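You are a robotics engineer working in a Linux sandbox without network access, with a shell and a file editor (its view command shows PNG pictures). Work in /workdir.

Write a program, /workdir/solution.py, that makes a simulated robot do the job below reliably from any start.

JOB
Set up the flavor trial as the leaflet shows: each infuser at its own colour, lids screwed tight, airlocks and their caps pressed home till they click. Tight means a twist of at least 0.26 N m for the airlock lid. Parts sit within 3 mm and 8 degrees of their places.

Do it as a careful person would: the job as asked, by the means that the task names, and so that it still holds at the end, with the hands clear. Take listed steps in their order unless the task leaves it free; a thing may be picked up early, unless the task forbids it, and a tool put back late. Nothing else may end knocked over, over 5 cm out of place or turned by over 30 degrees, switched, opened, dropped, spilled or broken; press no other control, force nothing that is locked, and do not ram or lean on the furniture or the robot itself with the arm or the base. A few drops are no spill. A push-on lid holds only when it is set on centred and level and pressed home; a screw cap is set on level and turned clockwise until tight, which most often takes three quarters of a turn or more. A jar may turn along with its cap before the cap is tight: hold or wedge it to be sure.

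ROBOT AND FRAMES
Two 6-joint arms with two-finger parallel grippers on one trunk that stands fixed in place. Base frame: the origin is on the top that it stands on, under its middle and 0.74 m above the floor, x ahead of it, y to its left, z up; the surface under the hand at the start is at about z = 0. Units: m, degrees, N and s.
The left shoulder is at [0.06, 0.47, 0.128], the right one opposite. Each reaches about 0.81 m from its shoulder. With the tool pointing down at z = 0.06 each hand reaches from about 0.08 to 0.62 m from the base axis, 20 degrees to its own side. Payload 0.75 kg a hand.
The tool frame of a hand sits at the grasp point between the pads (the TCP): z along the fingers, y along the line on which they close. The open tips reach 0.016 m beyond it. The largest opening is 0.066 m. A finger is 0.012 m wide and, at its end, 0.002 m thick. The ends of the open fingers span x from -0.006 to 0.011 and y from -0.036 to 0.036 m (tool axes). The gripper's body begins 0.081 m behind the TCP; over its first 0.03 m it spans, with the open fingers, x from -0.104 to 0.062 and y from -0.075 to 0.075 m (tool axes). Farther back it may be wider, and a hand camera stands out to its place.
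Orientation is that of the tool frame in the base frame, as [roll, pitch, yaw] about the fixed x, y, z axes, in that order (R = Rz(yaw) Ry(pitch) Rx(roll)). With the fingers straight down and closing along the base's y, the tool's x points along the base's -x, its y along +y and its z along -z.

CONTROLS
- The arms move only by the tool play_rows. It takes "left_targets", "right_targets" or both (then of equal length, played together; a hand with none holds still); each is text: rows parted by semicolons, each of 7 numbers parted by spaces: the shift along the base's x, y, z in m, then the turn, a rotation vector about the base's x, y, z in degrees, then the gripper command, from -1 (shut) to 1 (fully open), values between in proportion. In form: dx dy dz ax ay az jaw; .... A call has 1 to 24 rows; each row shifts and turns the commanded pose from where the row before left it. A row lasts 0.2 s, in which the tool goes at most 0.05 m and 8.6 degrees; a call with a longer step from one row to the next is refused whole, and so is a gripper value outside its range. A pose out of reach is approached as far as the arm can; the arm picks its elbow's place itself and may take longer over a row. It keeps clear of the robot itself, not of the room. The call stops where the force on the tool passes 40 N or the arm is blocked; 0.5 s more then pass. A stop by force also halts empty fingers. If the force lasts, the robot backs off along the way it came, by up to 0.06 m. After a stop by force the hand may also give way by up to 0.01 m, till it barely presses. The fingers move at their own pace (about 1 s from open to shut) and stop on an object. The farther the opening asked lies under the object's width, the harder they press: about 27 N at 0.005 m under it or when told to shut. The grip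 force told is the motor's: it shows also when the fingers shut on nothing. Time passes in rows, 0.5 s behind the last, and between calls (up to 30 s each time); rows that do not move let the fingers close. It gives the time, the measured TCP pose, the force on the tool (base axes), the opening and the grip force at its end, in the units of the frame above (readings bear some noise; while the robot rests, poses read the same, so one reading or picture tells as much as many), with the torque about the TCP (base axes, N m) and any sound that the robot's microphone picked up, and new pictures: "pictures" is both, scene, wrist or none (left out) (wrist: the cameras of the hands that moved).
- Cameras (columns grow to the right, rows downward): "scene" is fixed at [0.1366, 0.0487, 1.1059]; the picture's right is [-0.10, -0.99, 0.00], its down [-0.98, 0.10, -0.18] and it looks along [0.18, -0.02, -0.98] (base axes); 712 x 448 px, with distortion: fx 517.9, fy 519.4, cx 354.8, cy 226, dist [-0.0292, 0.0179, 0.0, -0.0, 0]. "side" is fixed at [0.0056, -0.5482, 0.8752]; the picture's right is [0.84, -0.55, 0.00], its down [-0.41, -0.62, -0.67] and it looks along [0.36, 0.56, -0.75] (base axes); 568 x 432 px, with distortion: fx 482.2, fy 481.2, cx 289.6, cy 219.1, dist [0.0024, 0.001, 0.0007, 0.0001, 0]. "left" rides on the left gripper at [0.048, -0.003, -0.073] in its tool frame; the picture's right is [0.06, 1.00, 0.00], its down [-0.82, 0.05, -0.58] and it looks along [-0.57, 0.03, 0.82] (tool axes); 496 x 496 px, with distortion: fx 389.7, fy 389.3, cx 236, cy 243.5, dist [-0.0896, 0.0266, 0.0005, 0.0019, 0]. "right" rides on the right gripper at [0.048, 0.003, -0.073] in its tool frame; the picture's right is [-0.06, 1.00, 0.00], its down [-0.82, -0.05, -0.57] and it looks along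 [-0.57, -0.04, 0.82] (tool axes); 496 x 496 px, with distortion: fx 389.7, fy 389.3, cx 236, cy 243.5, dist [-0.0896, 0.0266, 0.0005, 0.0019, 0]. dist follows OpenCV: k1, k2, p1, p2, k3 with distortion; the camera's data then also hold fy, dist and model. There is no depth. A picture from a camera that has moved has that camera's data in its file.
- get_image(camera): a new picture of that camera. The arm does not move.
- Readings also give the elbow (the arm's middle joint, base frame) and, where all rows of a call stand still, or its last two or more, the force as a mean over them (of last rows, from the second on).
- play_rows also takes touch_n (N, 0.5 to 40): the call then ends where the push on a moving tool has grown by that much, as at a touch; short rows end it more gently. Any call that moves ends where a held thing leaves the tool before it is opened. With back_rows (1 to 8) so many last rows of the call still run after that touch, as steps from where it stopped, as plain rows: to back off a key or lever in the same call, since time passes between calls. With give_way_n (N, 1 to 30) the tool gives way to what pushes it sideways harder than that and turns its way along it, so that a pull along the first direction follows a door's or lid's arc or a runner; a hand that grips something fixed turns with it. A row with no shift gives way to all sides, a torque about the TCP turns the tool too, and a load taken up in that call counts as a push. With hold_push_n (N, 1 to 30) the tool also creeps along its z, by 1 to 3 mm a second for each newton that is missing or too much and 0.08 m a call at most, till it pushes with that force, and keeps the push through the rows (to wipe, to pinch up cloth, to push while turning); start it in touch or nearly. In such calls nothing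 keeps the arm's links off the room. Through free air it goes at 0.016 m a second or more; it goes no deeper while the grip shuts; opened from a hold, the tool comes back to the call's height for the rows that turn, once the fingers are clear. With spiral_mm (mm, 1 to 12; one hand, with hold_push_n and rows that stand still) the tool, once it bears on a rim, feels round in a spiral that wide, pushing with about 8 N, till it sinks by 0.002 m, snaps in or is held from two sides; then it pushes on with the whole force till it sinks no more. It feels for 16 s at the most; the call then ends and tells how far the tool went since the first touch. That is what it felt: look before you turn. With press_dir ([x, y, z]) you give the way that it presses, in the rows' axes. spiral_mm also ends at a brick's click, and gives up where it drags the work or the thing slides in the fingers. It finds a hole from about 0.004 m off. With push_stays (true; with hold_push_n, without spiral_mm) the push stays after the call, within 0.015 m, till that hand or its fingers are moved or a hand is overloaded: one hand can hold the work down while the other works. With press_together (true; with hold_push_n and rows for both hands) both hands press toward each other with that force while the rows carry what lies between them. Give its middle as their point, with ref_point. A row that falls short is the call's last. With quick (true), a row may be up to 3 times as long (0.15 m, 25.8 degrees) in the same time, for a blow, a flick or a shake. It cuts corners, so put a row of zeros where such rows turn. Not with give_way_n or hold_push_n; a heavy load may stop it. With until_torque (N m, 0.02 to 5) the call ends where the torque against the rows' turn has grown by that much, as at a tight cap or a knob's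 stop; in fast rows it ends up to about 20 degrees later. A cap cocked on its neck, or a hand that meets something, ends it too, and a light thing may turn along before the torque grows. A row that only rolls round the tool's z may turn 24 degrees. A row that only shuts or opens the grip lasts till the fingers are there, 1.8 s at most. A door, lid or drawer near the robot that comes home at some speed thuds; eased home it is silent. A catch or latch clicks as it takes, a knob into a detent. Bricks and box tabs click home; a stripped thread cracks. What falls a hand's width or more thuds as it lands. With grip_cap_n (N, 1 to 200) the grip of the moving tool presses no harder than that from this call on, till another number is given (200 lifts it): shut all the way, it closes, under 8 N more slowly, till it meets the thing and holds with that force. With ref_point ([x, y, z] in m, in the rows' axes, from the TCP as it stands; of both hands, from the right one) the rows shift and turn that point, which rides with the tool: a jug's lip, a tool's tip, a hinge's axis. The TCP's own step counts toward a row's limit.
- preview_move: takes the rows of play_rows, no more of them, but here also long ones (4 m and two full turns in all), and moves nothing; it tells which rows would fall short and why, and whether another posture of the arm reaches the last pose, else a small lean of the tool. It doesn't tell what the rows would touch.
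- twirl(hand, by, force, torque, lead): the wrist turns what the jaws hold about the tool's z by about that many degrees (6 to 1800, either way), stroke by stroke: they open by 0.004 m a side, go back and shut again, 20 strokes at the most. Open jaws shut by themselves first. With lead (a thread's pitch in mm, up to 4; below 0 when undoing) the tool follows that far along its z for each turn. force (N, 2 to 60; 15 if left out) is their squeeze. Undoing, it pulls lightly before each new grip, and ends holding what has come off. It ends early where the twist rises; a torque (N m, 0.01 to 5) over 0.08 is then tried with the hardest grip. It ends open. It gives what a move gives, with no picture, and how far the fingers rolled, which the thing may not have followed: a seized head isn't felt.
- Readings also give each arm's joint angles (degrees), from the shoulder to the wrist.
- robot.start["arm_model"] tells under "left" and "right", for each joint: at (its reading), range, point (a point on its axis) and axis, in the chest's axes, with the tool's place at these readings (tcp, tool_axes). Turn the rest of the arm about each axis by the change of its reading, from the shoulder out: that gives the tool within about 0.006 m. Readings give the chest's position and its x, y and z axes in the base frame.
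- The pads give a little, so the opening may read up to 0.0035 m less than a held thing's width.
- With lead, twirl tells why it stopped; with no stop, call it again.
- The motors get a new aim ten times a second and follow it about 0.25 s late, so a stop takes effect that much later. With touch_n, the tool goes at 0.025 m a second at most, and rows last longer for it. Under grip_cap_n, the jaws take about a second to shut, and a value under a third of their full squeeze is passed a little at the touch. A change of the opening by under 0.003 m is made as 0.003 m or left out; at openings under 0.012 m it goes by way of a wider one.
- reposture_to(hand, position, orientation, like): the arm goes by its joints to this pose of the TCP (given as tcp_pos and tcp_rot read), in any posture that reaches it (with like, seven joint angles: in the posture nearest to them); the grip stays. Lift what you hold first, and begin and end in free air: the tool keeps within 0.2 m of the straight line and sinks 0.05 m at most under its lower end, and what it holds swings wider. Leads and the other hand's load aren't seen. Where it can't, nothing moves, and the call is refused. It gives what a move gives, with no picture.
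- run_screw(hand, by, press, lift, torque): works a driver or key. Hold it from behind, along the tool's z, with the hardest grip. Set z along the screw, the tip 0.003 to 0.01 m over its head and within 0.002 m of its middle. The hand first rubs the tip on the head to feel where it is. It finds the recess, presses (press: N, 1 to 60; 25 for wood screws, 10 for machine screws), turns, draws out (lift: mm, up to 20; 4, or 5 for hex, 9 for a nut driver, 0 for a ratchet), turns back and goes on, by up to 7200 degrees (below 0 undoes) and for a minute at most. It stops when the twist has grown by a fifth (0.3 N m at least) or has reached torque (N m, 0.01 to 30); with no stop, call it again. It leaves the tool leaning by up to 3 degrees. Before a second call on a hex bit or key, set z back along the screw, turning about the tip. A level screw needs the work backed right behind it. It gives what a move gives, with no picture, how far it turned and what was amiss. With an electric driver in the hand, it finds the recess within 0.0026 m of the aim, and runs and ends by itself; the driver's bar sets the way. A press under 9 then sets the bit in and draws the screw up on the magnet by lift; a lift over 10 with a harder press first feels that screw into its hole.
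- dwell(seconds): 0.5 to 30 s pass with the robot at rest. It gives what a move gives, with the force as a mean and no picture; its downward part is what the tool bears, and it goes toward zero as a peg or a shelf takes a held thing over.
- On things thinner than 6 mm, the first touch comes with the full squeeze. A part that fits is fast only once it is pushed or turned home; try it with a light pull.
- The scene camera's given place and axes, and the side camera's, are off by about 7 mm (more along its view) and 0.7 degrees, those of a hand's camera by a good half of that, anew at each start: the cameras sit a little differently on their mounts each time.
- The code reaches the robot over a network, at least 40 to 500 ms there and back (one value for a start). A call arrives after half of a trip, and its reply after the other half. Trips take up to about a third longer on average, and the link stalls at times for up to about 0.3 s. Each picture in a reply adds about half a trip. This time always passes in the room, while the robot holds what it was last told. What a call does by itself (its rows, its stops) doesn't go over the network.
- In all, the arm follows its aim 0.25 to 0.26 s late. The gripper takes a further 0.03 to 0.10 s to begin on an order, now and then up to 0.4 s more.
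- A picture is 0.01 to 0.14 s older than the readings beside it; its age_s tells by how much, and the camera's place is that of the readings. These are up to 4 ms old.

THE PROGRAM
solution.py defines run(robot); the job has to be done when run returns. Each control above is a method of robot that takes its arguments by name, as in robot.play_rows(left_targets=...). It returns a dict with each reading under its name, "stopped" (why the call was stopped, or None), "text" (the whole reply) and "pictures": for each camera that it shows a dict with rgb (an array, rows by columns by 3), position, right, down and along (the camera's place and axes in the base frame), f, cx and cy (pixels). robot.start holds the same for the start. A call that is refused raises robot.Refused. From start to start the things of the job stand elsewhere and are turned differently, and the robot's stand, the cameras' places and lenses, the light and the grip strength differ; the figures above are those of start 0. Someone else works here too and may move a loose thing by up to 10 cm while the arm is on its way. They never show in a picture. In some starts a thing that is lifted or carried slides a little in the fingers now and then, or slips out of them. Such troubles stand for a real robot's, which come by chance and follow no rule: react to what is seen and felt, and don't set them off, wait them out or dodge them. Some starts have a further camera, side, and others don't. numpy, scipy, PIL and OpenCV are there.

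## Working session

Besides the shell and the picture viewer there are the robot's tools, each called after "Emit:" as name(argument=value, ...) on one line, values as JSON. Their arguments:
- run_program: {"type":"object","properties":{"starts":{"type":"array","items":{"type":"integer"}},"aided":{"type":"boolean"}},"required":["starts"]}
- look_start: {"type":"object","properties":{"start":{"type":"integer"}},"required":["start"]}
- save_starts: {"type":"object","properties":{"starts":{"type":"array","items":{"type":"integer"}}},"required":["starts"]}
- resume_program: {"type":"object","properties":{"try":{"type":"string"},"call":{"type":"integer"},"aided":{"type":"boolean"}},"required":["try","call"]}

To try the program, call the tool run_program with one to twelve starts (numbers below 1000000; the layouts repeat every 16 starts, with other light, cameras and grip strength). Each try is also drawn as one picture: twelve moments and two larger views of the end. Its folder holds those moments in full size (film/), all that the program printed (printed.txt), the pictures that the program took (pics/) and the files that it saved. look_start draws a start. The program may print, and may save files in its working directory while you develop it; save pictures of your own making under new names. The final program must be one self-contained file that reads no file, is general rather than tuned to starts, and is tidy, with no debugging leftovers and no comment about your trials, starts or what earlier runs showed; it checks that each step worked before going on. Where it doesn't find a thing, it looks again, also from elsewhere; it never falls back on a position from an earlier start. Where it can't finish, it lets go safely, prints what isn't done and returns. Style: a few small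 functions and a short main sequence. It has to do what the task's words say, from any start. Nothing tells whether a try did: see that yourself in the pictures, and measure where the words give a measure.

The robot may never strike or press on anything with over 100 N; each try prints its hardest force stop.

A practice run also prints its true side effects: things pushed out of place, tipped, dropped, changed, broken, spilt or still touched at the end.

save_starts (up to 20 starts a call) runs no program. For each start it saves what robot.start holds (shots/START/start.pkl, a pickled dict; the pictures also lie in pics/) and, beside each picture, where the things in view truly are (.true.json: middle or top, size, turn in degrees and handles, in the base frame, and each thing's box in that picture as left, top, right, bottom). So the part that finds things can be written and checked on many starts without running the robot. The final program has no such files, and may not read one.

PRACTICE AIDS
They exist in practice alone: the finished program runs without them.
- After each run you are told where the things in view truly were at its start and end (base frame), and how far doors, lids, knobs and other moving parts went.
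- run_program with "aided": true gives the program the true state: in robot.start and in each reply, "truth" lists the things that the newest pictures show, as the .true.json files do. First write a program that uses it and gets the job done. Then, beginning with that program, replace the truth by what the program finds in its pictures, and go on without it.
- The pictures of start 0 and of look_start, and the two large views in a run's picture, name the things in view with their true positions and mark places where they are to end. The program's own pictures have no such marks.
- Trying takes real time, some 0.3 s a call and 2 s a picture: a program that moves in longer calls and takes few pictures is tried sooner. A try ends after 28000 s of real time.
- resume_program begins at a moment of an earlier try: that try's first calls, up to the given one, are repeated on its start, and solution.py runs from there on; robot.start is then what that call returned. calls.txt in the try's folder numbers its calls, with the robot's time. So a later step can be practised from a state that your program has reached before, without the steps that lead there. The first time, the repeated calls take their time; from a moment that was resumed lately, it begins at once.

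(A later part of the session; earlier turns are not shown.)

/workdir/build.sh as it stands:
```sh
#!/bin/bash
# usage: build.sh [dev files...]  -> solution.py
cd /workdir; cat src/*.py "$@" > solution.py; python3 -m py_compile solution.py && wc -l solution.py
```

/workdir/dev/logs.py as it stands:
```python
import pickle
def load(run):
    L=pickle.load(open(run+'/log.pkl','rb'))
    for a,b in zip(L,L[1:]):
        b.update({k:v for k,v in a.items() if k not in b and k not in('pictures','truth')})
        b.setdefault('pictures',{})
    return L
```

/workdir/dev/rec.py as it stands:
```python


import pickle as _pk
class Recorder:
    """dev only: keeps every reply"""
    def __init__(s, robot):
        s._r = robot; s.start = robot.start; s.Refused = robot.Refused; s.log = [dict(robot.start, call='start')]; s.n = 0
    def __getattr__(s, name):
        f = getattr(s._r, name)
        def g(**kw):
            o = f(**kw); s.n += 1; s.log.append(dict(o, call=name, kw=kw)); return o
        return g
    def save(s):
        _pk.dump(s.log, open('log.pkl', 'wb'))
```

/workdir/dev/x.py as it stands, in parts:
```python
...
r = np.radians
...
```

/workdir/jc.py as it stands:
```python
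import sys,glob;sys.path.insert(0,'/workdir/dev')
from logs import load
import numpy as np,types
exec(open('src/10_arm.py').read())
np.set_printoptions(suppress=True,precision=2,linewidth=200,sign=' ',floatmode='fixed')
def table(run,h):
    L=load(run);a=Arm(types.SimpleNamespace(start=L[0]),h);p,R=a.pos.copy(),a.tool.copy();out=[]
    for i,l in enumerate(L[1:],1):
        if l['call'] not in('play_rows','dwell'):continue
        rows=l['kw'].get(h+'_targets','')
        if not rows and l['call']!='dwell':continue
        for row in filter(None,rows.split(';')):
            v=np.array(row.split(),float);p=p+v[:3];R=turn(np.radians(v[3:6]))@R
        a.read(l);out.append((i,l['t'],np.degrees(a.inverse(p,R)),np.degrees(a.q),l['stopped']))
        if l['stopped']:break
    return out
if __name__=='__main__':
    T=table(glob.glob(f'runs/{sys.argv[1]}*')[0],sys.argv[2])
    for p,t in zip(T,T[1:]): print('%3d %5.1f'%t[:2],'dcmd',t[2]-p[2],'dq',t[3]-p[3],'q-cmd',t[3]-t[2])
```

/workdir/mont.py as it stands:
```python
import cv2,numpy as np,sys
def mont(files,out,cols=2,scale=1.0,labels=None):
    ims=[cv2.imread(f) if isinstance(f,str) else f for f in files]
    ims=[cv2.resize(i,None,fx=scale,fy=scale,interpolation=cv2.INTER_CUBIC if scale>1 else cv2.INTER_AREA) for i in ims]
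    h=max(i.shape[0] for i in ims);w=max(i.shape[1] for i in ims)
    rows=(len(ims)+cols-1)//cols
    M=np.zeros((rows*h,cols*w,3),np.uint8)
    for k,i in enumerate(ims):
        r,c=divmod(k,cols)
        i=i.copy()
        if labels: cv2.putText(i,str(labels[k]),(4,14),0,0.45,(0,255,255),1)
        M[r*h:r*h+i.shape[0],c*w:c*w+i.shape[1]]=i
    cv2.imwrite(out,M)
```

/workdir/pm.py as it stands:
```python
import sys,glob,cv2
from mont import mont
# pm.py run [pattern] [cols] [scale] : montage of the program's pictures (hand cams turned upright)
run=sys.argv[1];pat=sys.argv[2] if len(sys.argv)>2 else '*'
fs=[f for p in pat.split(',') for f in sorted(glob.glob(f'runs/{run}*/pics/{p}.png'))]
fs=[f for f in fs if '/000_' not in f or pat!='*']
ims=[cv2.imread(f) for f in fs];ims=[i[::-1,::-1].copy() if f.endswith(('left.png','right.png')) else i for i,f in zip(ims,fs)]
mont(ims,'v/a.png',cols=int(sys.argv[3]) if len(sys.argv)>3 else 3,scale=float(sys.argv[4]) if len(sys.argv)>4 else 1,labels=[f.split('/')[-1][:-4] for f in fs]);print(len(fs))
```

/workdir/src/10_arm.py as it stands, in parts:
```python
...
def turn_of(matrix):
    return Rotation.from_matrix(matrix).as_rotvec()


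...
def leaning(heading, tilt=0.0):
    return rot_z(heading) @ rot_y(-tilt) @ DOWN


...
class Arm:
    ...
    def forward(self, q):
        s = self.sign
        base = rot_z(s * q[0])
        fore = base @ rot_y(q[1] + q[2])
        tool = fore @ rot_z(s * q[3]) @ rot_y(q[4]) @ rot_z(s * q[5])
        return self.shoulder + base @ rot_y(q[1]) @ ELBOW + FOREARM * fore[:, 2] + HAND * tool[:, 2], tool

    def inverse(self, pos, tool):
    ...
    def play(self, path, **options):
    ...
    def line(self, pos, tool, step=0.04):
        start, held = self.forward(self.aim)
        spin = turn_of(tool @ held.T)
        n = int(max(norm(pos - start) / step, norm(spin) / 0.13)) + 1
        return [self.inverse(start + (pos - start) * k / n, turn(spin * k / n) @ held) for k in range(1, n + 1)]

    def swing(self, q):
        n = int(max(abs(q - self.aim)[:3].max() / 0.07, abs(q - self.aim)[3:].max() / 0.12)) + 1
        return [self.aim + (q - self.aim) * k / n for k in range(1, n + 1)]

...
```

Emit:
resume_program(try="022_start16", call=214, aided=true)

```text
start 16: the program ran to its end; ended at 429 s after 104 calls; force stops 0; side effects: none; picture: runs/024_start16/film.png
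truly, at the start (base frame, m): jar holder middle [0.33, 0.04, 0.017], turned -90.0 degrees; trial jar middle [0.13, 0.026, 0.048], turned -160.0 degrees; ginger infuser middle [0.456, 0.291, 0.024], turned 6.0 degrees; airlock bell middle [0.479, -0.149, 0.019], turned 88.0 degrees; trial jar middle [0.384, 0.421, 0.048], turned -169.0 degrees; berry infuser middle [0.279, 0.444, 0.024], turned 23.0 degrees; airlock bell middle [0.524, -0.013, 0.019], turned 76.0 degrees; trial jar middle [0.489, 0.406, 0.048], turned -41.0 degrees; mint infuser middle [0.343, 0.323, 0.024], turned -74.0 degrees; airlock bell middle [0.092, -0.085, 0.019], turned 157.0 degrees; stick thermometer middle [0.455, -0.05, 0.067], turned -90.0 degrees; airlock lid middle [0.232, -0.248, 0.011], turned 132.0 degrees; airlock body middle [0.407, 0.162, 0.018], turned -157.0 degrees; airlock cap middle [0.235, 0.197, 0.006], turned 169.0 degrees; airlock lid middle [0.337, -0.193, 0.011], turned -29.0 degrees; airlock body middle [0.484, 0.2, 0.018], turned 142.0 degrees
truly, at the end (base frame, m): jar holder middle [0.325, 0.04, 0.017], turned -91.0 degrees; trial jar middle [0.328, -0.032, 0.056], turned -5.0 degrees; ginger infuser middle [0.455, 0.291, 0.024], turned 6.0 degrees; airlock bell middle [0.328, -0.032, 0.154], turned 105.0 degrees; trial jar middle [0.384, 0.421, 0.048], turned -169.0 degrees; berry infuser middle [0.279, 0.444, 0.024], turned 23.0 degrees; airlock bell middle [0.524, -0.013, 0.019], turned 76.0 degrees; trial jar middle [0.489, 0.406, 0.048], turned -41.0 degrees; airlock bell middle [0.092, -0.085, 0.019], turned 157.0 degrees; stick thermometer middle [0.326, -0.099, 0.072], turned -42.0 degrees; airlock lid middle [0.328, -0.032, 0.103], turned -129.0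 degrees; airlock body middle [0.407, 0.162, 0.018], turned -157.0 degrees; airlock cap middle [0.328, -0.032, 0.173], turned 163.0 degrees; airlock lid middle [0.337, -0.193, 0.011], turned -29.0 degrees; airlock body middle [0.328, -0.032, 0.136], turned -169.0 degrees; airlock cap middle [0.232, 0.125, 0.006], turned -116.0 degrees
037]
    airlock bell [0.092, -0.085, 0.019] yaw 157.0 tilt 0 [0.0, 0.037]
[41] at grasp: pos [-1.   1.4 -0.7] F [ 2.  -0.2  4.9] M [12.  7. -4.] w 65.8 g 0.0 
[42] gripped: pos [-4.   0.2 -1.5] F [-2.   1.1  3.5] M [-10.  -7.   3.] w 40.6 g 30.6 
[49] hover: pos [-0.3 -0.8  8.3] F [  5.3 -11.5   0.9] M [ -7.   2. -14.] w 40.6 g 30.8 
[51] down 0: pos [-0.6 -0.2  0.5] F [  8.5 -15.6   4. ] M [13. 13. -8.] w 40.6 g 30.6 
[52] down -0.004: pos [-0.2 -0.2 -1.1] F [  7.9 -15.9   4.5] M [ 11.   5. -12.] w 40.6 g 30.9 
[53] down -0.008: pos [-0.1 -0.1 -1.1] F [  6.4 -14.2   6.5] M [16.  8. -7.] w 40.6 g 31.1 
[54] down -0.012: pos [-0.1 -0.4 -1. ] F [  5.8 -12.6   8.3] M [ 24. -10.   3.] w 40.6 g 31.2 
[55] down -0.016: pos [-0.3  0.1 -1.1] F [  5.2 -10.1   8.8] M [22. -6. -1.] w 40.6 g 30.6 
[56] down -0.02: pos [ 0.2 -0.3 -1.1] F [ 4.8 -9.4 11.7] M [23. -9.  2.] w 40.6 g 30.6 
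    airlock cap [0.327, -0.033, 0.182] yaw 163.0 tilt 2 [0.174, 0.189]
    airlock cap [0.328, -0.032, 0.174] yaw 163.0 tilt 0 [0.168, 0.18]
[66] down 0: pos [0.6 0.2 1.5] F [  8.7 -16.3   6.7] M [15. -3. -9.] w 0.0 g 24.2 
[67] down -0.01: pos [ 0.7 -0.   1.3] F [  7.2 -11.9  10.7] M [ 19.   2. -11.] w 0.0 g 24.7 
[68] down -0.02: pos [ 0.8 -0.2  1.4] F [ 5.  -9.2 14. ] M [22. 11. -5.] w 0.0 g 24.1 
[69] down -0.028: pos [ 0.8 -0.2  0.7] F [ 3.9 -6.9 16.3] M [ 21.   9. -12.] w 0.0 g 24.2 
[70] down -0.034: pos [ 0.8 -0.2  0.7] F [ 3.1 -5.3 19.8] M [23.  8. -9.] w 0.0 g 23.8 
[71] down -0.04: pos [ 0.8 -0.3  0.4] F [ 3.3 -5.6 22.7] M [ 28.  14. -12.] w 0.0 g 23.8 heard: snap
    airlock cap [0.329, -0.034, 0.173] yaw 163.0 tilt 0 [0.167, 0.179]
[84] at grasp: pos [-2.  -0.1  2.6] F [2.  1.1 4.2] M [-12.   4.   3.] w 40.0 g 0.1 
[85] gripped: pos [-2.3 -0.7 -1. ] F [-0.2 -2.6  2.6] M [-10.   1.  12.] w 12.5 g 31.5 
[93] hover: pos [ 0.9 -0.1 42.9] F [2.2 0.3 4.4] M [-12.   2.  -1.] w 12.5 g 30.8 
[95] down 0.03: pos [ 0.1 -0.2 30.1] F [ 0.1 -0.5  4.3] M [-10. -25.  -8.] w 12.5 g 31.2 
[96] down 0.02: pos [ 0.2  0.1 20.2] F [1.1 0.8 4.5] M [-12.  -9.   0.] w 12.5 g 30.6 
[97] down 0.01: pos [-0.  -0.1 10. ] F [2.2 1.2 3.5] M [-10. -11.  -5.] w 12.5 g 31.0 
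[98] down 0.005: pos [0.4 0.6 7.2] F [ 4.5  3.3 10. ] M [-31.   1.   0.] w 12.5 g 30.5 
[99] down 0: pos [1.6 2.2 7.2] F [ 3.8  1.5 14.2] M [-17.   5.   8.] w 12.5 g 31.2 
[100] down -0.005: pos [1.5 2.2 7.1] F [ 1.6 -0.8 16.8] M [-24.  16.   1.] w 12.5 g 31.1 
    stick thermometer [0.326, -0.099, 0.072] yaw -42.0 tilt 0 [0.008, 0.136]
```

```bash
cd /workdir && head -16 runs/024_start16/printed.txt | cut -c1-150; python3 pm.py 024 '*left,*right' 4 0.8
```

```text
    airlock body [0.407, 0.162, 0.018] yaw -157.0 tilt 90 [0.0, 0.036]
    airlock body [0.328, -0.032, 0.136] yaw -158.0 tilt 0 [0.097, 0.175]
[13] at grasp: pos [-1.6 -0.3 -1.1] F [2.3 1.6 3.3] M [-9. 10. -5.] w 40.0 g 0.0 
[14] gripped: pos [-1.4 -0.6 -1.8] F [ 1.  -0.7  3.3] M [ 0.  8. 10.] w 20.0 g 31.0 
0.5291557729172043
[21] hover: pos [ 0.9 -0.7  9.3] F [5.3 6.  2.3] M [-10.  -6.  10.] w 20.0 g 30.9 
[23] down -0.005: pos [ 0.2 -0.3 -5.3] F [7.3 9.9 3.4] M [-16.   0.  10.] w 20.0 g 31.0 
[24] down -0.015: pos [ -0.2  -0.3 -15.8] F [7.  8.7 2.8] M [-13.   2.   1.] w 20.0 g 31.2 
[25] down -0.024: pos [ -0.1  -0.2 -24.4] F [7.3 9.8 2.8] M [-11.   2.   1.] w 20.0 g 31.0 
[26] down -0.028: pos [ -0.7  -0.6 -27. ] F [6.4 9.6 5.2] M [-20.   9.   2.] w 20.0 g 31.2 
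    airlock bell [0.328, -0.029, 0.169] yaw 109.0 tilt 1 [0.15, 0.187]
    airlock bell [0.524, -0.013, 0.019] yaw 76.0 tilt 0 [0.0, 0.037]
    airlock bell [0.092, -0.085, 0.019] yaw 157.0 tilt 0 [0.0, 0.037]
    airlock bell [0.328, -0.032, 0.154] yaw 105.0 tilt 0 [0.135, 0.172]
    airlock bell [0.524, -0.013, 0.019] yaw 76.0 tilt 0 [0.0, 0.037]
    airlock bell [0.092, -0.085, 0.019] yaw 157.0 tilt 0 [0.0, 0.037]
11
```

View /workdir/v/a.png

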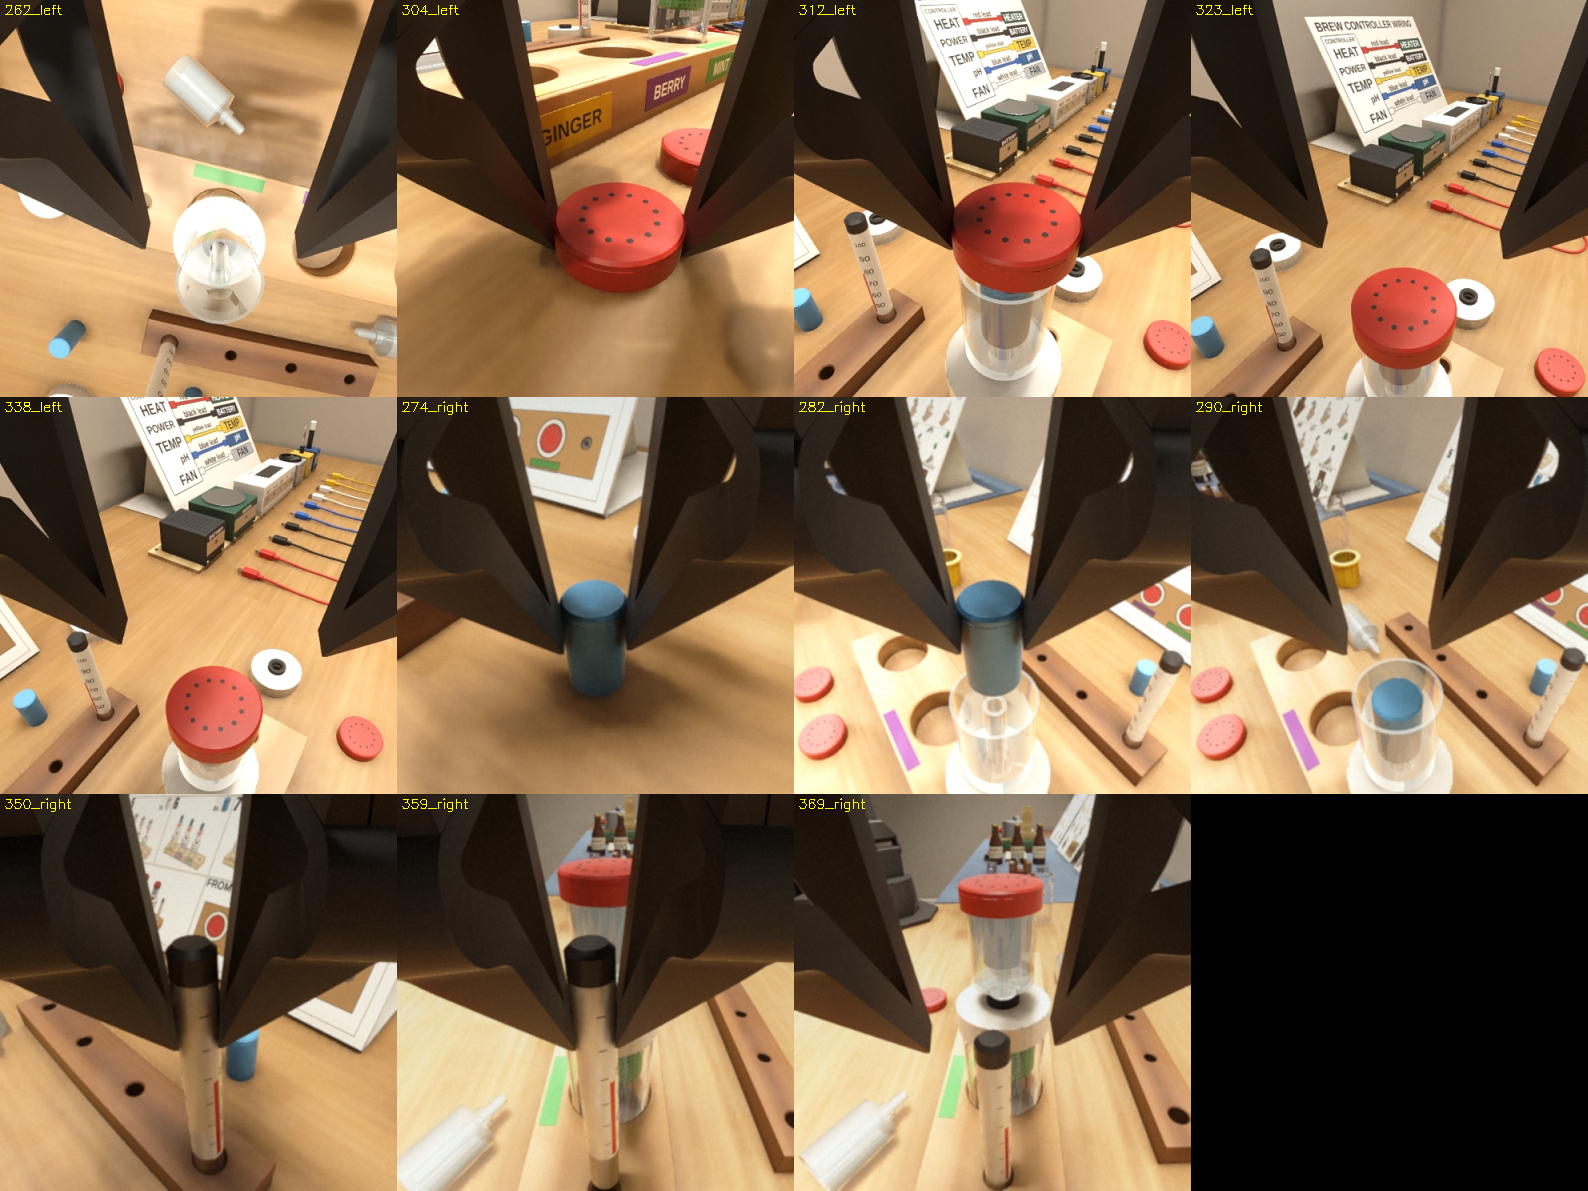

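```bash
cd /workdir
cat > t14.py <<'EOF'
from jc import *
def jac(a,q):
    p,R=a.forward(q);return np.array([np.r_[(a.forward(q+e)[0]-p),turn_of(a.forward(q+e)[1]@R.T)]/1e-6 for e in np.eye(6)*1e-6]).T
for run,h in(('013_start16','left'),('013_start16','right'),('009_start17','left'),('009_start17','right'),('009_start20','left'),('009_start23','right')):
    L=load('runs/'+run);a=Arm(types.SimpleNamespace(start=L[0]),h);X=[];Y=[]
    for i,t,c,q,st in table('runs/'+run,h):
        if st:continue
        J=jac(a,np.radians(q));X.append(q-c);Y.append(J.T@np.r_[L[i][h+'_ft_force'],L[i][h+'_moment']])
    X=np.array(X);Y=np.array(Y)
    print(run,h,len(X),'Nm/deg',np.array([np.polyfit(X[:,j],Y[:,j],1)[0] for j in range(6)]),'r',np.array([np.corrcoef(X[:,j],Y[:,j])[0,1] for j in range(6)]),'tau sd',Y.std(0))
EOF
python3 t14.py
```

```text
013_start16 left 23 Nm/deg [ 0.33  1.40  2.21  0.08  0.01  0.00] r [ 0.38  0.38  0.58  0.14  0.00  0.03] tau sd [ 0.23  2.18  2.27  0.19  1.10  0.07]
013_start16 right 35 Nm/deg [ 0.15  0.30  1.37 -0.00 -0.51  0.11] r [ 0.13  0.16  0.62 -0.01 -0.31  0.36] tau sd [ 0.25  1.48  2.18  0.12  1.34  0.07]
009_start17 left 49 Nm/deg [ 0.65  0.15  3.08 -0.01 -0.65  0.18] r [ 0.63  0.10  0.76 -0.02 -0.14  0.73] tau sd [ 0.32  0.97  2.48  0.16  1.54  0.09]
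009_start17 right 48 Nm/deg [ 0.46  0.44  2.71  0.01 -0.27  0.15] r [ 0.56  0.31  0.65  0.02 -0.09  0.57] tau sd [ 0.28  0.91  2.05  0.17  1.21  0.09]
009_start20 left 48 Nm/deg [ 0.58  0.30  2.73  0.06 -0.79  0.14] r [ 0.64  0.19  0.73  0.11 -0.23  0.51] tau sd [ 0.32  0.90  2.25  0.19  1.30  0.09]
009_start23 right 48 Nm/deg [ 0.49  0.18  2.64  0.01 -1.30  0.14] r [ 0.53  0.16  0.71  0.03 -0.36  0.65] tau sd [ 0.31  0.80  2.21  0.15  1.41  0.07]
```

```bash
cd /workdir && mkdir -p old && mv t[0-9]*.py old/ && cat > dev/e14.py <<'EOF'
def run(robot):
    robot = Recorder(robot); r = np.radians
    arms = [Arm(robot, 'left'), Arm(robot, 'right')]
    def park(a):
        h = -a.sign * r(45)
        a.play(a.swing(a.inverse(np.r_[a.shoulder[:2] + 0.26 * np.array([np.cos(h), np.sin(h)]), 0.33], leaning(h))))
    for a in arms:
        a.play(a.line(np.r_[a.pos[:2] * 0.7 + a.shoulder[:2] * 0.3, 0.3], a.tool)); park(a)
    robot.get_image(camera='scene')
    if 'side' in robot.start['pictures']: robot.get_image(camera='side')
    robot.save()
EOF
python3 - <<'EOF'
import pickle,glob,numpy as np
np.set_printoptions(suppress=True,precision=2,linewidth=200)
for k in range(16):
    d=pickle.load(open(f'/workdir/shots/{k}/start.pkl','rb'))
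    s=d['pictures']['scene']
    print(k,np.array(d['left_tcp_pos']),np.array(d['right_tcp_pos']),np.array(d['left_tcp_rot']).round(),np.array(d['right_tcp_rot']).round(),'scene',np.array(s['position']),round(s['f']),s['rgb'].shape[:2],'side' in d['pictures'] and np.array(d['pictures']['side']['position']))
EOF
./build.sh dev/rec.py dev/e14.py
```

```text
0 [0.3 0.4 0.3] [ 0.39 -0.47  0.2 ] [180.  -1. 180.] [180.  -1. 180.] scene [0.14 0.05 1.11] 518 (448, 712) [ 0.01 -0.55  0.88]
1 [0.31 0.28 0.27] [ 0.29 -0.03  0.26] [179.  -1. 180.] [-179.   -1. -180.] scene [ 0.12 -0.03  1.06] 578 (448, 712) [-0.22 -0.95  1.42]
2 [0.33 0.26 0.26] [ 0.34 -0.08  0.22] [179.  -1. 180.] [-179.   -1. -180.] scene [0.12 0.31 1.03] 384 (448, 712) [ 0.5  -1.03  0.82]
3 [0.37 0.4  0.26] [ 0.29 -0.01  0.22] [180.  -1. 180.] [-179.   -1. -179.] scene [ 0.01 -0.24  1.32] 578 (448, 712) [0.06 0.45 0.88]
4 [0.29 0.3  0.33] [0.29 0.01 0.22] [179.  -1. 180.] [-179.   -1. -179.] scene [0.18 0.06 1.07] 412 (448, 712) [0.19 0.83 0.67]
5 [0.28 0.21 0.3 ] [ 0.29 -0.01  0.22] [179.  -1. 180.] [-179.   -1. -179.] scene [ 0.11 -0.08  1.18] 520 (448, 712) [-0.02 -0.75  1.27]
6 [0.3  0.43 0.32] [ 0.29 -0.    0.22] [ 180.   -1. -180.] [-179.   -1. -180.] scene [ 0.02 -0.01  1.03] 522 (448, 712) [ 0.65 -0.83  0.94]
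7 [0.29 0.36 0.26] [ 0.29 -0.01  0.22] [ 180.   -1. -180.] [-179.   -1. -180.] scene [ 0.1  -0.19  1.05] 502 (448, 712) [-0.12 -1.    1.42]
8 [0.3  0.29 0.33] [ 0.29 -0.01  0.22] [179.  -1. 180.] [-179.   -1. -179.] scene [ 0.03 -0.02  0.97] 461 (448, 712) [0.13 0.78 0.59]
9 [0.32 0.15 0.24] [ 0.33 -0.11  0.22] [179.  -1. 180.] [-179.   -1. -180.] scene [-0.11  0.26  1.06] 382 (448, 712) [ 0.08 -0.53  0.93]
10 [0.33 0.35 0.29] [ 0.35 -0.03  0.22] [180.  -1. 180.] [-179.   -0. -180.] scene [0.46 0.2  1.43] 578 (448, 712) [-0.03  0.74  1.19]
11 [0.27 0.23 0.33] [ 0.35 -0.04  0.22] [179.  -1. 180.] [-179.   -1. -180.] scene [0.05 0.03 1.01] 549 (448, 712) [0.59 1.23 1.19]
12 [0.38 0.35 0.24] [ 0.4  -0.47  0.2 ] [180.  -1. 180.] [-180.   -1. -180.] scene [-0.07 -0.18  1.06] 514 (448, 712) [-0.32 -0.63  0.66]
13 [0.32 0.15 0.25] [ 0.37 -0.19  0.22] [179.  -1. 180.] [-179.   -1. -180.] scene [-0.08  0.    1.36] 578 (448, 712) [-0.49 -0.84  1.35]
14 [0.25 0.33 0.35] [ 0.39 -0.47  0.2 ] [180.  -1. 180.] [-180.   -1.  180.] scene [-0.08 -0.12  1.12] 513 (448, 712) [-0.34 -0.59  0.74]
15 [0.29 0.2  0.27] [ 0.28 -0.03  0.22] [179.  -1. 180.] [-179.   -1. -179.] scene [ 0.05 -0.22  0.99] 367 (448, 712) [ 0.61 -0.58  0.73]
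140 solution.py
```

```bash
cd /workdir; ls; cat build.sh; ls src dev old runs | head -120
```

```text
__pycache__
build.sh
dev
jc.py
mont.py
old
pics
pm.py
runs
shots
solution.py
src
start0
v
#!/bin/bash
# usage: build.sh [dev files...]  -> solution.py
cd /workdir; cat src/*.py "$@" > solution.py; python3 -m py_compile solution.py && wc -l solution.py
dev:
base0.py
cam0.py
e1.py
e10.py
e11.py
e12.py
e13.py
e14.py
e2.py
e3.py
e4.py
e5.py
e6.py
e7.py
e8.py
e9.py
fit0.py
kin.py
logs.py
offsets.pkl
plot.py
rec.py
state.pkl
x.py

old:
t1.py
t10.py
t11.py
t12.py
t13.py
t14.py
t2.py
t3.py
t4.py
t5.py
t6.py
t7.py
t8.py
t9.py

runs:
002_start1
003_start0
004_start0
005_start12
006_start14
007_start14
008_start12
009_start16
009_start17
009_start18
009_start19
009_start20
009_start21
009_start23
009_start24
010_start16
011_start16
012_start17
013_start16
014_start16
015_start16
016_start16
017_start16
018_start16
019_start16
020_start16
021_start16
022_start16
023_start16
024_start16

src:
10_arm.py
```

```bash
cd /workdir; cat src/*.py; cat dev/x.py; cat dev/rec.py dev/logs.py dev/cam0.py dev/e14.py
```

```text
import cv2
import numpy as np
from scipy.spatial.transform import Rotation

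UP = np.array([0.0, 0.0, 1.0])
DOWN = np.diag([-1.0, 1.0, -1.0])


def rot_y(a):
    c, s = np.cos(a), np.sin(a)
    return np.array([[c, 0, s], [0, 1, 0], [-s, 0, c]])


def rot_z(a):
    c, s = np.cos(a), np.sin(a)
    return np.array([[c, -s, 0], [s, c, 0], [0, 0, 1]])


def turn(vector):
    return cv2.Rodrigues(np.asarray(vector, float))[0]


def turn_of(matrix):
    return Rotation.from_matrix(matrix).as_rotvec()


def norm(v):
    return np.linalg.norm(v, axis=-1)


def unit(v):
    return v / np.maximum(norm(v), 1e-12)[..., None]


def leaning(heading, tilt=0.0):
    return rot_z(heading) @ rot_y(-tilt) @ DOWN


ELBOW, FOREARM, HAND = np.array([0.0595, 0.0, 0.3]), 0.3, 0.2
BAND = np.radians([0.3, 0.55, 0.5, 0.14, 0.1, 0.2])


class Arm:
    def __init__(self, robot, name):
        self.robot, self.name = robot, name
        self.sign = -1 if name == "left" else 1
        self.shoulder = np.add(robot.start["arm_model"][name]["point"][1], robot.start["chest position"])
        self.slack, self.offset = np.zeros(6), np.zeros(6)
        self.jaw = 1.0
        self.read(robot.start)
        self.aim = self.q

    def forward(self, q):
        s = self.sign
        base = rot_z(s * q[0])
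        fore = base @ rot_y(q[1] + q[2])
        tool = fore @ rot_z(s * q[3]) @ rot_y(q[4]) @ rot_z(s * q[5])
        return self.shoulder + base @ rot_y(q[1]) @ ELBOW + FOREARM * fore[:, 2] + HAND * tool[:, 2], tool

    def inverse(self, pos, tool):
        s, upper = self.sign, norm(ELBOW)
        wrist = pos - HAND * tool[:, 2] - self.shoulder
        heading, span, kink = np.arctan2(wrist[1], wrist[0]), min(norm(wrist), 0.6057), np.arctan2(ELBOW[0], ELBOW[2])
        lift = np.arctan2(norm(wrist[:2]), wrist[2]) - kink - np.arccos((upper**2 + span**2 - FOREARM**2) / (2 * upper * span))
        bend = np.pi + kink - np.arccos((upper**2 + FOREARM**2 - span**2) / (2 * upper * FOREARM))
        m = (rot_z(heading) @ rot_y(lift + bend)).T @ tool
        return np.array([s * heading, lift, bend, s * np.arctan2(m[1, 2], m[0, 2]), np.arccos(np.clip(m[2, 2], -1, 1)),
                         s * np.arctan2(m[2, 1], -m[2, 0])])

    def read(self, reply):
        self.reply = reply
        tool = Rotation.from_euler("xyz", reply[self.name + "_tcp_rot"], degrees=True).as_matrix()
        self.q = self.inverse(np.array(reply[self.name + "_tcp_pos"]), tool) + self.offset
        self.pos, self.tool = self.forward(self.q)
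        self.moment = np.array(reply[self.name + "_moment"])
        self.force = np.array(reply[self.name + "_ft_force"])
        self.width = reply[self.name + "_grip_width"]

    def play(self, path, **options):
        q, rows = self.aim, []
        pos, tool = self.forward(q + self.slack - self.offset)
        for goal in path:
            self.slack += (np.sign(goal - q) * BAND - self.slack) * np.minimum(abs(goal - q) / np.radians(0.3), 1)
            q = goal
            new_pos, new_tool = self.forward(q + self.slack - self.offset)
            step = np.r_[new_pos - pos, np.degrees(turn_of(new_tool @ tool.T))]
            n = int(max(norm(step[:3]) / 0.049, norm(step[3:]) / 8.5)) + 1
            rows += [" ".join(f"{v:.5f}" for v in [*step / n, self.jaw])] * n
            pos, tool = new_pos, new_tool
        for k in range(0, len(rows), 24):
            self.read(self.robot.play_rows(**{self.name + "_targets": ";".join(rows[k:k + 24])}, **options))
            if self.reply["stopped"]:
                break
        self.aim = self.q if self.reply["stopped"] else q
        return self.reply

    def line(self, pos, tool, step=0.04):
        start, held = self.forward(self.aim)
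        spin = turn_of(tool @ held.T)
        n = int(max(norm(pos - start) / step, norm(spin) / 0.13)) + 1
        return [self.inverse(start + (pos - start) * k / n, turn(spin * k / n) @ held) for k in range(1, n + 1)]

    def swing(self, q):
        n = int(max(abs(q - self.aim)[:3].max() / 0.07, abs(q - self.aim)[3:].max() / 0.12)) + 1
        return [self.aim + (q - self.aim) * k / n for k in range(1, n + 1)]

    def settle(self, pos, tool, tries=3, within=0.0008):
        goal = self.inverse(pos, tool)
        onward = self.inverse(pos - 0.015 * UP, tool) - goal
        back = goal - np.where(onward < -1e-3, -1, 1) * np.radians(0.35)
        for k in range(tries):
            self.aim = self.q if k < 2 else (self.q + goal) / 2
            self.play([back, back, (back + goal) / 2, goal])
            if norm((self.pos - pos) * [1, 1, 0.4]) < within:
                break


import os, pickle, re
r = np.radians
np.set_printoptions(suppress=True, precision=1, linewidth=200)
def setup(robot):
    start = int(re.search(r'start(\d+)', os.getcwd()).group(1))
    off = pickle.load(open('/workdir/dev/offsets.pkl', 'rb'))[start]
    if 'arm_model' not in robot.start:
        print('no arm_model; keys', list(robot.start)); robot.start['arm_model'] = pickle.load(open('/workdir/shots/0/start.pkl', 'rb'))['arm_model']
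    if 'left_tcp_pos' not in robot.start: robot.start.update(robot.dwell(seconds=0.5))
    arms = [Arm(robot, 'left'), Arm(robot, 'right')]
    for a in arms:
        a.offset = off[a.name][:6]; a.read(robot.start); a.aim = a.q
    return arms
def note(a, label, goal=None):
    t = a.reply['text']; snd = [l for l in t.split('\n') if not re.match(r'(left|right|chest|t:)', l)]
    print(f"[{a.robot.n}] {label}: pos", (a.pos if goal is None else a.pos - goal) * 1000, 'F', a.force, 'M', (a.moment * 100).round(), 'w %.1f' % (a.width * 1000), 'g', a.reply[a.name + '_gripper_force'], ' '.join(snd)[:260])
def park(a):
    h = -a.sign * r(45)
    a.play(a.swing(a.inverse(np.r_[a.shoulder[:2] + 0.26 * np.array([np.cos(h), np.sin(h)]), 0.33], leaning(h))))
def settle(a, pos, tool, n=3): a.settle(pos, tool, n)
def goto(a, pos, tool, n=3):
    a.play(a.swing(a.inverse(pos, tool))); settle(a, pos, tool, n)
def slide(a, pos, tool=None, step=0.02, **kw):
    a.play(a.line(pos, a.tool if tool is None else tool, step), **kw)
def jaw(a, width, **kw):
    a.jaw = float(np.clip(width / 0.033 - 1, -1, 1)); a.read(a.robot.play_rows(**{a.name + '_targets': f'0 0 0 0 0 0 {a.jaw:.4f}'}, **kw))
def rows(a, R, **kw):
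    a.read(a.robot.play_rows(**{a.name + '_targets': ';'.join(' '.join(f'{v:.5f}' for v in [*x, a.jaw]) for x in R)}, **kw))
def pic(a, cam=None):
    return a.robot.get_image(camera=cam or a.name)
def things(rep, name):
    return [t for t in rep['truth'] if name in t['name']]
def near(rep, name, xy):
    return min(things(rep, name), key=lambda t: norm(np.array(t['centre'][:2]) - xy[:2]))
def show(rep, *names):
    for n in names:
        for t in things(rep, n): print('   ', t['name'], t['centre'], 'yaw', t['yaw'], 'tilt', t['tilt'], t['foot_top_z'])
def pocket(h, k):
    return np.array([*h['centre'][:2], 0]) + rot_z(r(h['yaw'])) @ [-0.1184 + k * 0.0953, 0.0042, 0]
def pick(a, pos, tool, up=0.07, width=0.066, **kw):
    goto(a, pos + UP * up, tool, 1)
    if abs(a.width - width) > 0.002: jaw(a, width)
    slide(a, pos + UP * 0.025, tool); settle(a, pos + UP * 0.025, tool, 2)
    slide(a, pos, tool); note(a, 'at grasp', pos)
    jaw(a, 0, **kw); note(a, 'gripped', pos)
    return a.pos.copy(), a.tool.copy()
def lower(a, G, tool, zs, **kw):
    for z in zs:
        slide(a, G + UP * z, tool, 0.005, **kw); note(a, f'down {z}', G)
def carry(a, G, tool, hover, high):
    a.aim = a.q; slide(a, np.r_[a.pos[:2], high]); a.play(a.swing(a.inverse(np.r_[G[:2], high], tool)))
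    slide(a, G + UP * (hover + 0.008), tool); settle(a, G + UP * hover, tool); note(a, 'hover', G)
def find(a, name, xy, tool, up=0.11):
    goto(a, np.r_[xy[:2], up], tool, 0); t = near(pic(a, 'scene'), name, np.array(xy)); print(t); return t
def fetch(a, name, xy, tool, z, width=0.066, g=(0, 0, 0), **kw):
    j = np.r_[xy[:2], z]; g = tool @ np.array(g, float)
    while True:
        goto(a, j - g + UP * 0.08, tool, 0)
        if abs(a.width - width) > 0.002: jaw(a, width)
        slide(a, j - g + UP * 0.035, tool); settle(a, j - g + UP * 0.03, tool, 2)
        k = np.r_[near(pic(a, 'side'), name, j)['centre'][:2], z]
        if norm(k - j) < 0.003: break
        print('moved', k); j = k; slide(a, a.pos + UP * 0.05)
    slide(a, j - g, tool); note(a, 'at grasp', j - g); jaw(a, 0, **kw); note(a, 'gripped', j - g)
    hold = a.tool.T @ (j - a.pos); hold[1] = 0
    return hold, a.tool.T @ UP


import pickle as _pk
class Recorder:
    """dev only: keeps every reply"""
    def __init__(s, robot):
        s._r = robot; s.start = robot.start; s.Refused = robot.Refused; s.log = [dict(robot.start, call='start')]; s.n = 0
    def __getattr__(s, name):
        f = getattr(s._r, name)
        def g(**kw):
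            o = f(**kw); s.n += 1; s.log.append(dict(o, call=name, kw=kw)); return o
        return g
    def save(s):
        _pk.dump(s.log, open('log.pkl', 'wb'))
import pickle
def load(run):
    L=pickle.load(open(run+'/log.pkl','rb'))
    for a,b in zip(L,L[1:]):
        b.update({k:v for k,v in a.items() if k not in b and k not in('pictures','truth')})
        b.setdefault('pictures',{})
    return L
import numpy as np,cv2
from scipy.spatial.transform import Rotation as Rot
class Cam:
    def __init__(s,d):
        s.rgb=d.get('rgb');s.t=np.array(d['position'],float)
        s.R=Rot.from_matrix(np.array([d['right'],d['down'],d['along']]).T).as_matrix()
        s.K=np.array([[d['f'],0,d['cx']],[0,d.get('fy',d['f']),d['cy']],[0,0,1]]);s.dist=np.array(d['dist'],float)
    def proj(s,P,R=None,t=None):
        R=s.R if R is None else R;t=s.t if t is None else t
        c=(np.asarray(P)-t)@R
        z=np.maximum(c[...,2],1e-3);x=c[...,0]/z;y=c[...,1]/z
        r=np.minimum(x*x+y*y,1.5);k1,k2,p1,p2,k3=s.dist;g=1+r*(k1+r*(k2+r*k3))
        return np.stack([s.K[0,0]*(x*g+2*p1*x*y+p2*(r+2*x*x))+s.K[0,2],s.K[1,1]*(y*g+2*p2*x*y+p1*(r+2*y*y))+s.K[1,2]],-1)
    def ray(s,uv):
        n=cv2.undistortPoints(np.array(uv,float).reshape(-1,1,2),s.K,s.dist).reshape(-1,2)
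        return np.c_[n,np.ones(len(n))]@s.R.T
    def onz(s,uv,z):
        r=s.ray(uv);return s.t+r*((z-s.t[2])/r[:,2])[:,None]
    def rect(s,x0,x1,y0,y1,z,res):
        X,Y=np.meshgrid(np.arange(x1,x0,-res),np.arange(y1,y0,-res),indexing='ij')
        m=s.proj(np.stack([X,Y,X*0+z],-1)).astype(np.float32)
        return cv2.remap(s.rgb,m[...,0],m[...,1],cv2.INTER_CUBIC)
def run(robot):
    robot = Recorder(robot); r = np.radians
    arms = [Arm(robot, 'left'), Arm(robot, 'right')]
    def park(a):
        h = -a.sign * r(45)
        a.play(a.swing(a.inverse(np.r_[a.shoulder[:2] + 0.26 * np.array([np.cos(h), np.sin(h)]), 0.33], leaning(h))))
    for a in arms:
        a.play(a.line(np.r_[a.pos[:2] * 0.7 + a.shoulder[:2] * 0.3, 0.3], a.tool)); park(a)
    robot.get_image(camera='scene')
    if 'side' in robot.start['pictures']: robot.get_image(camera='side')
    robot.save()
```

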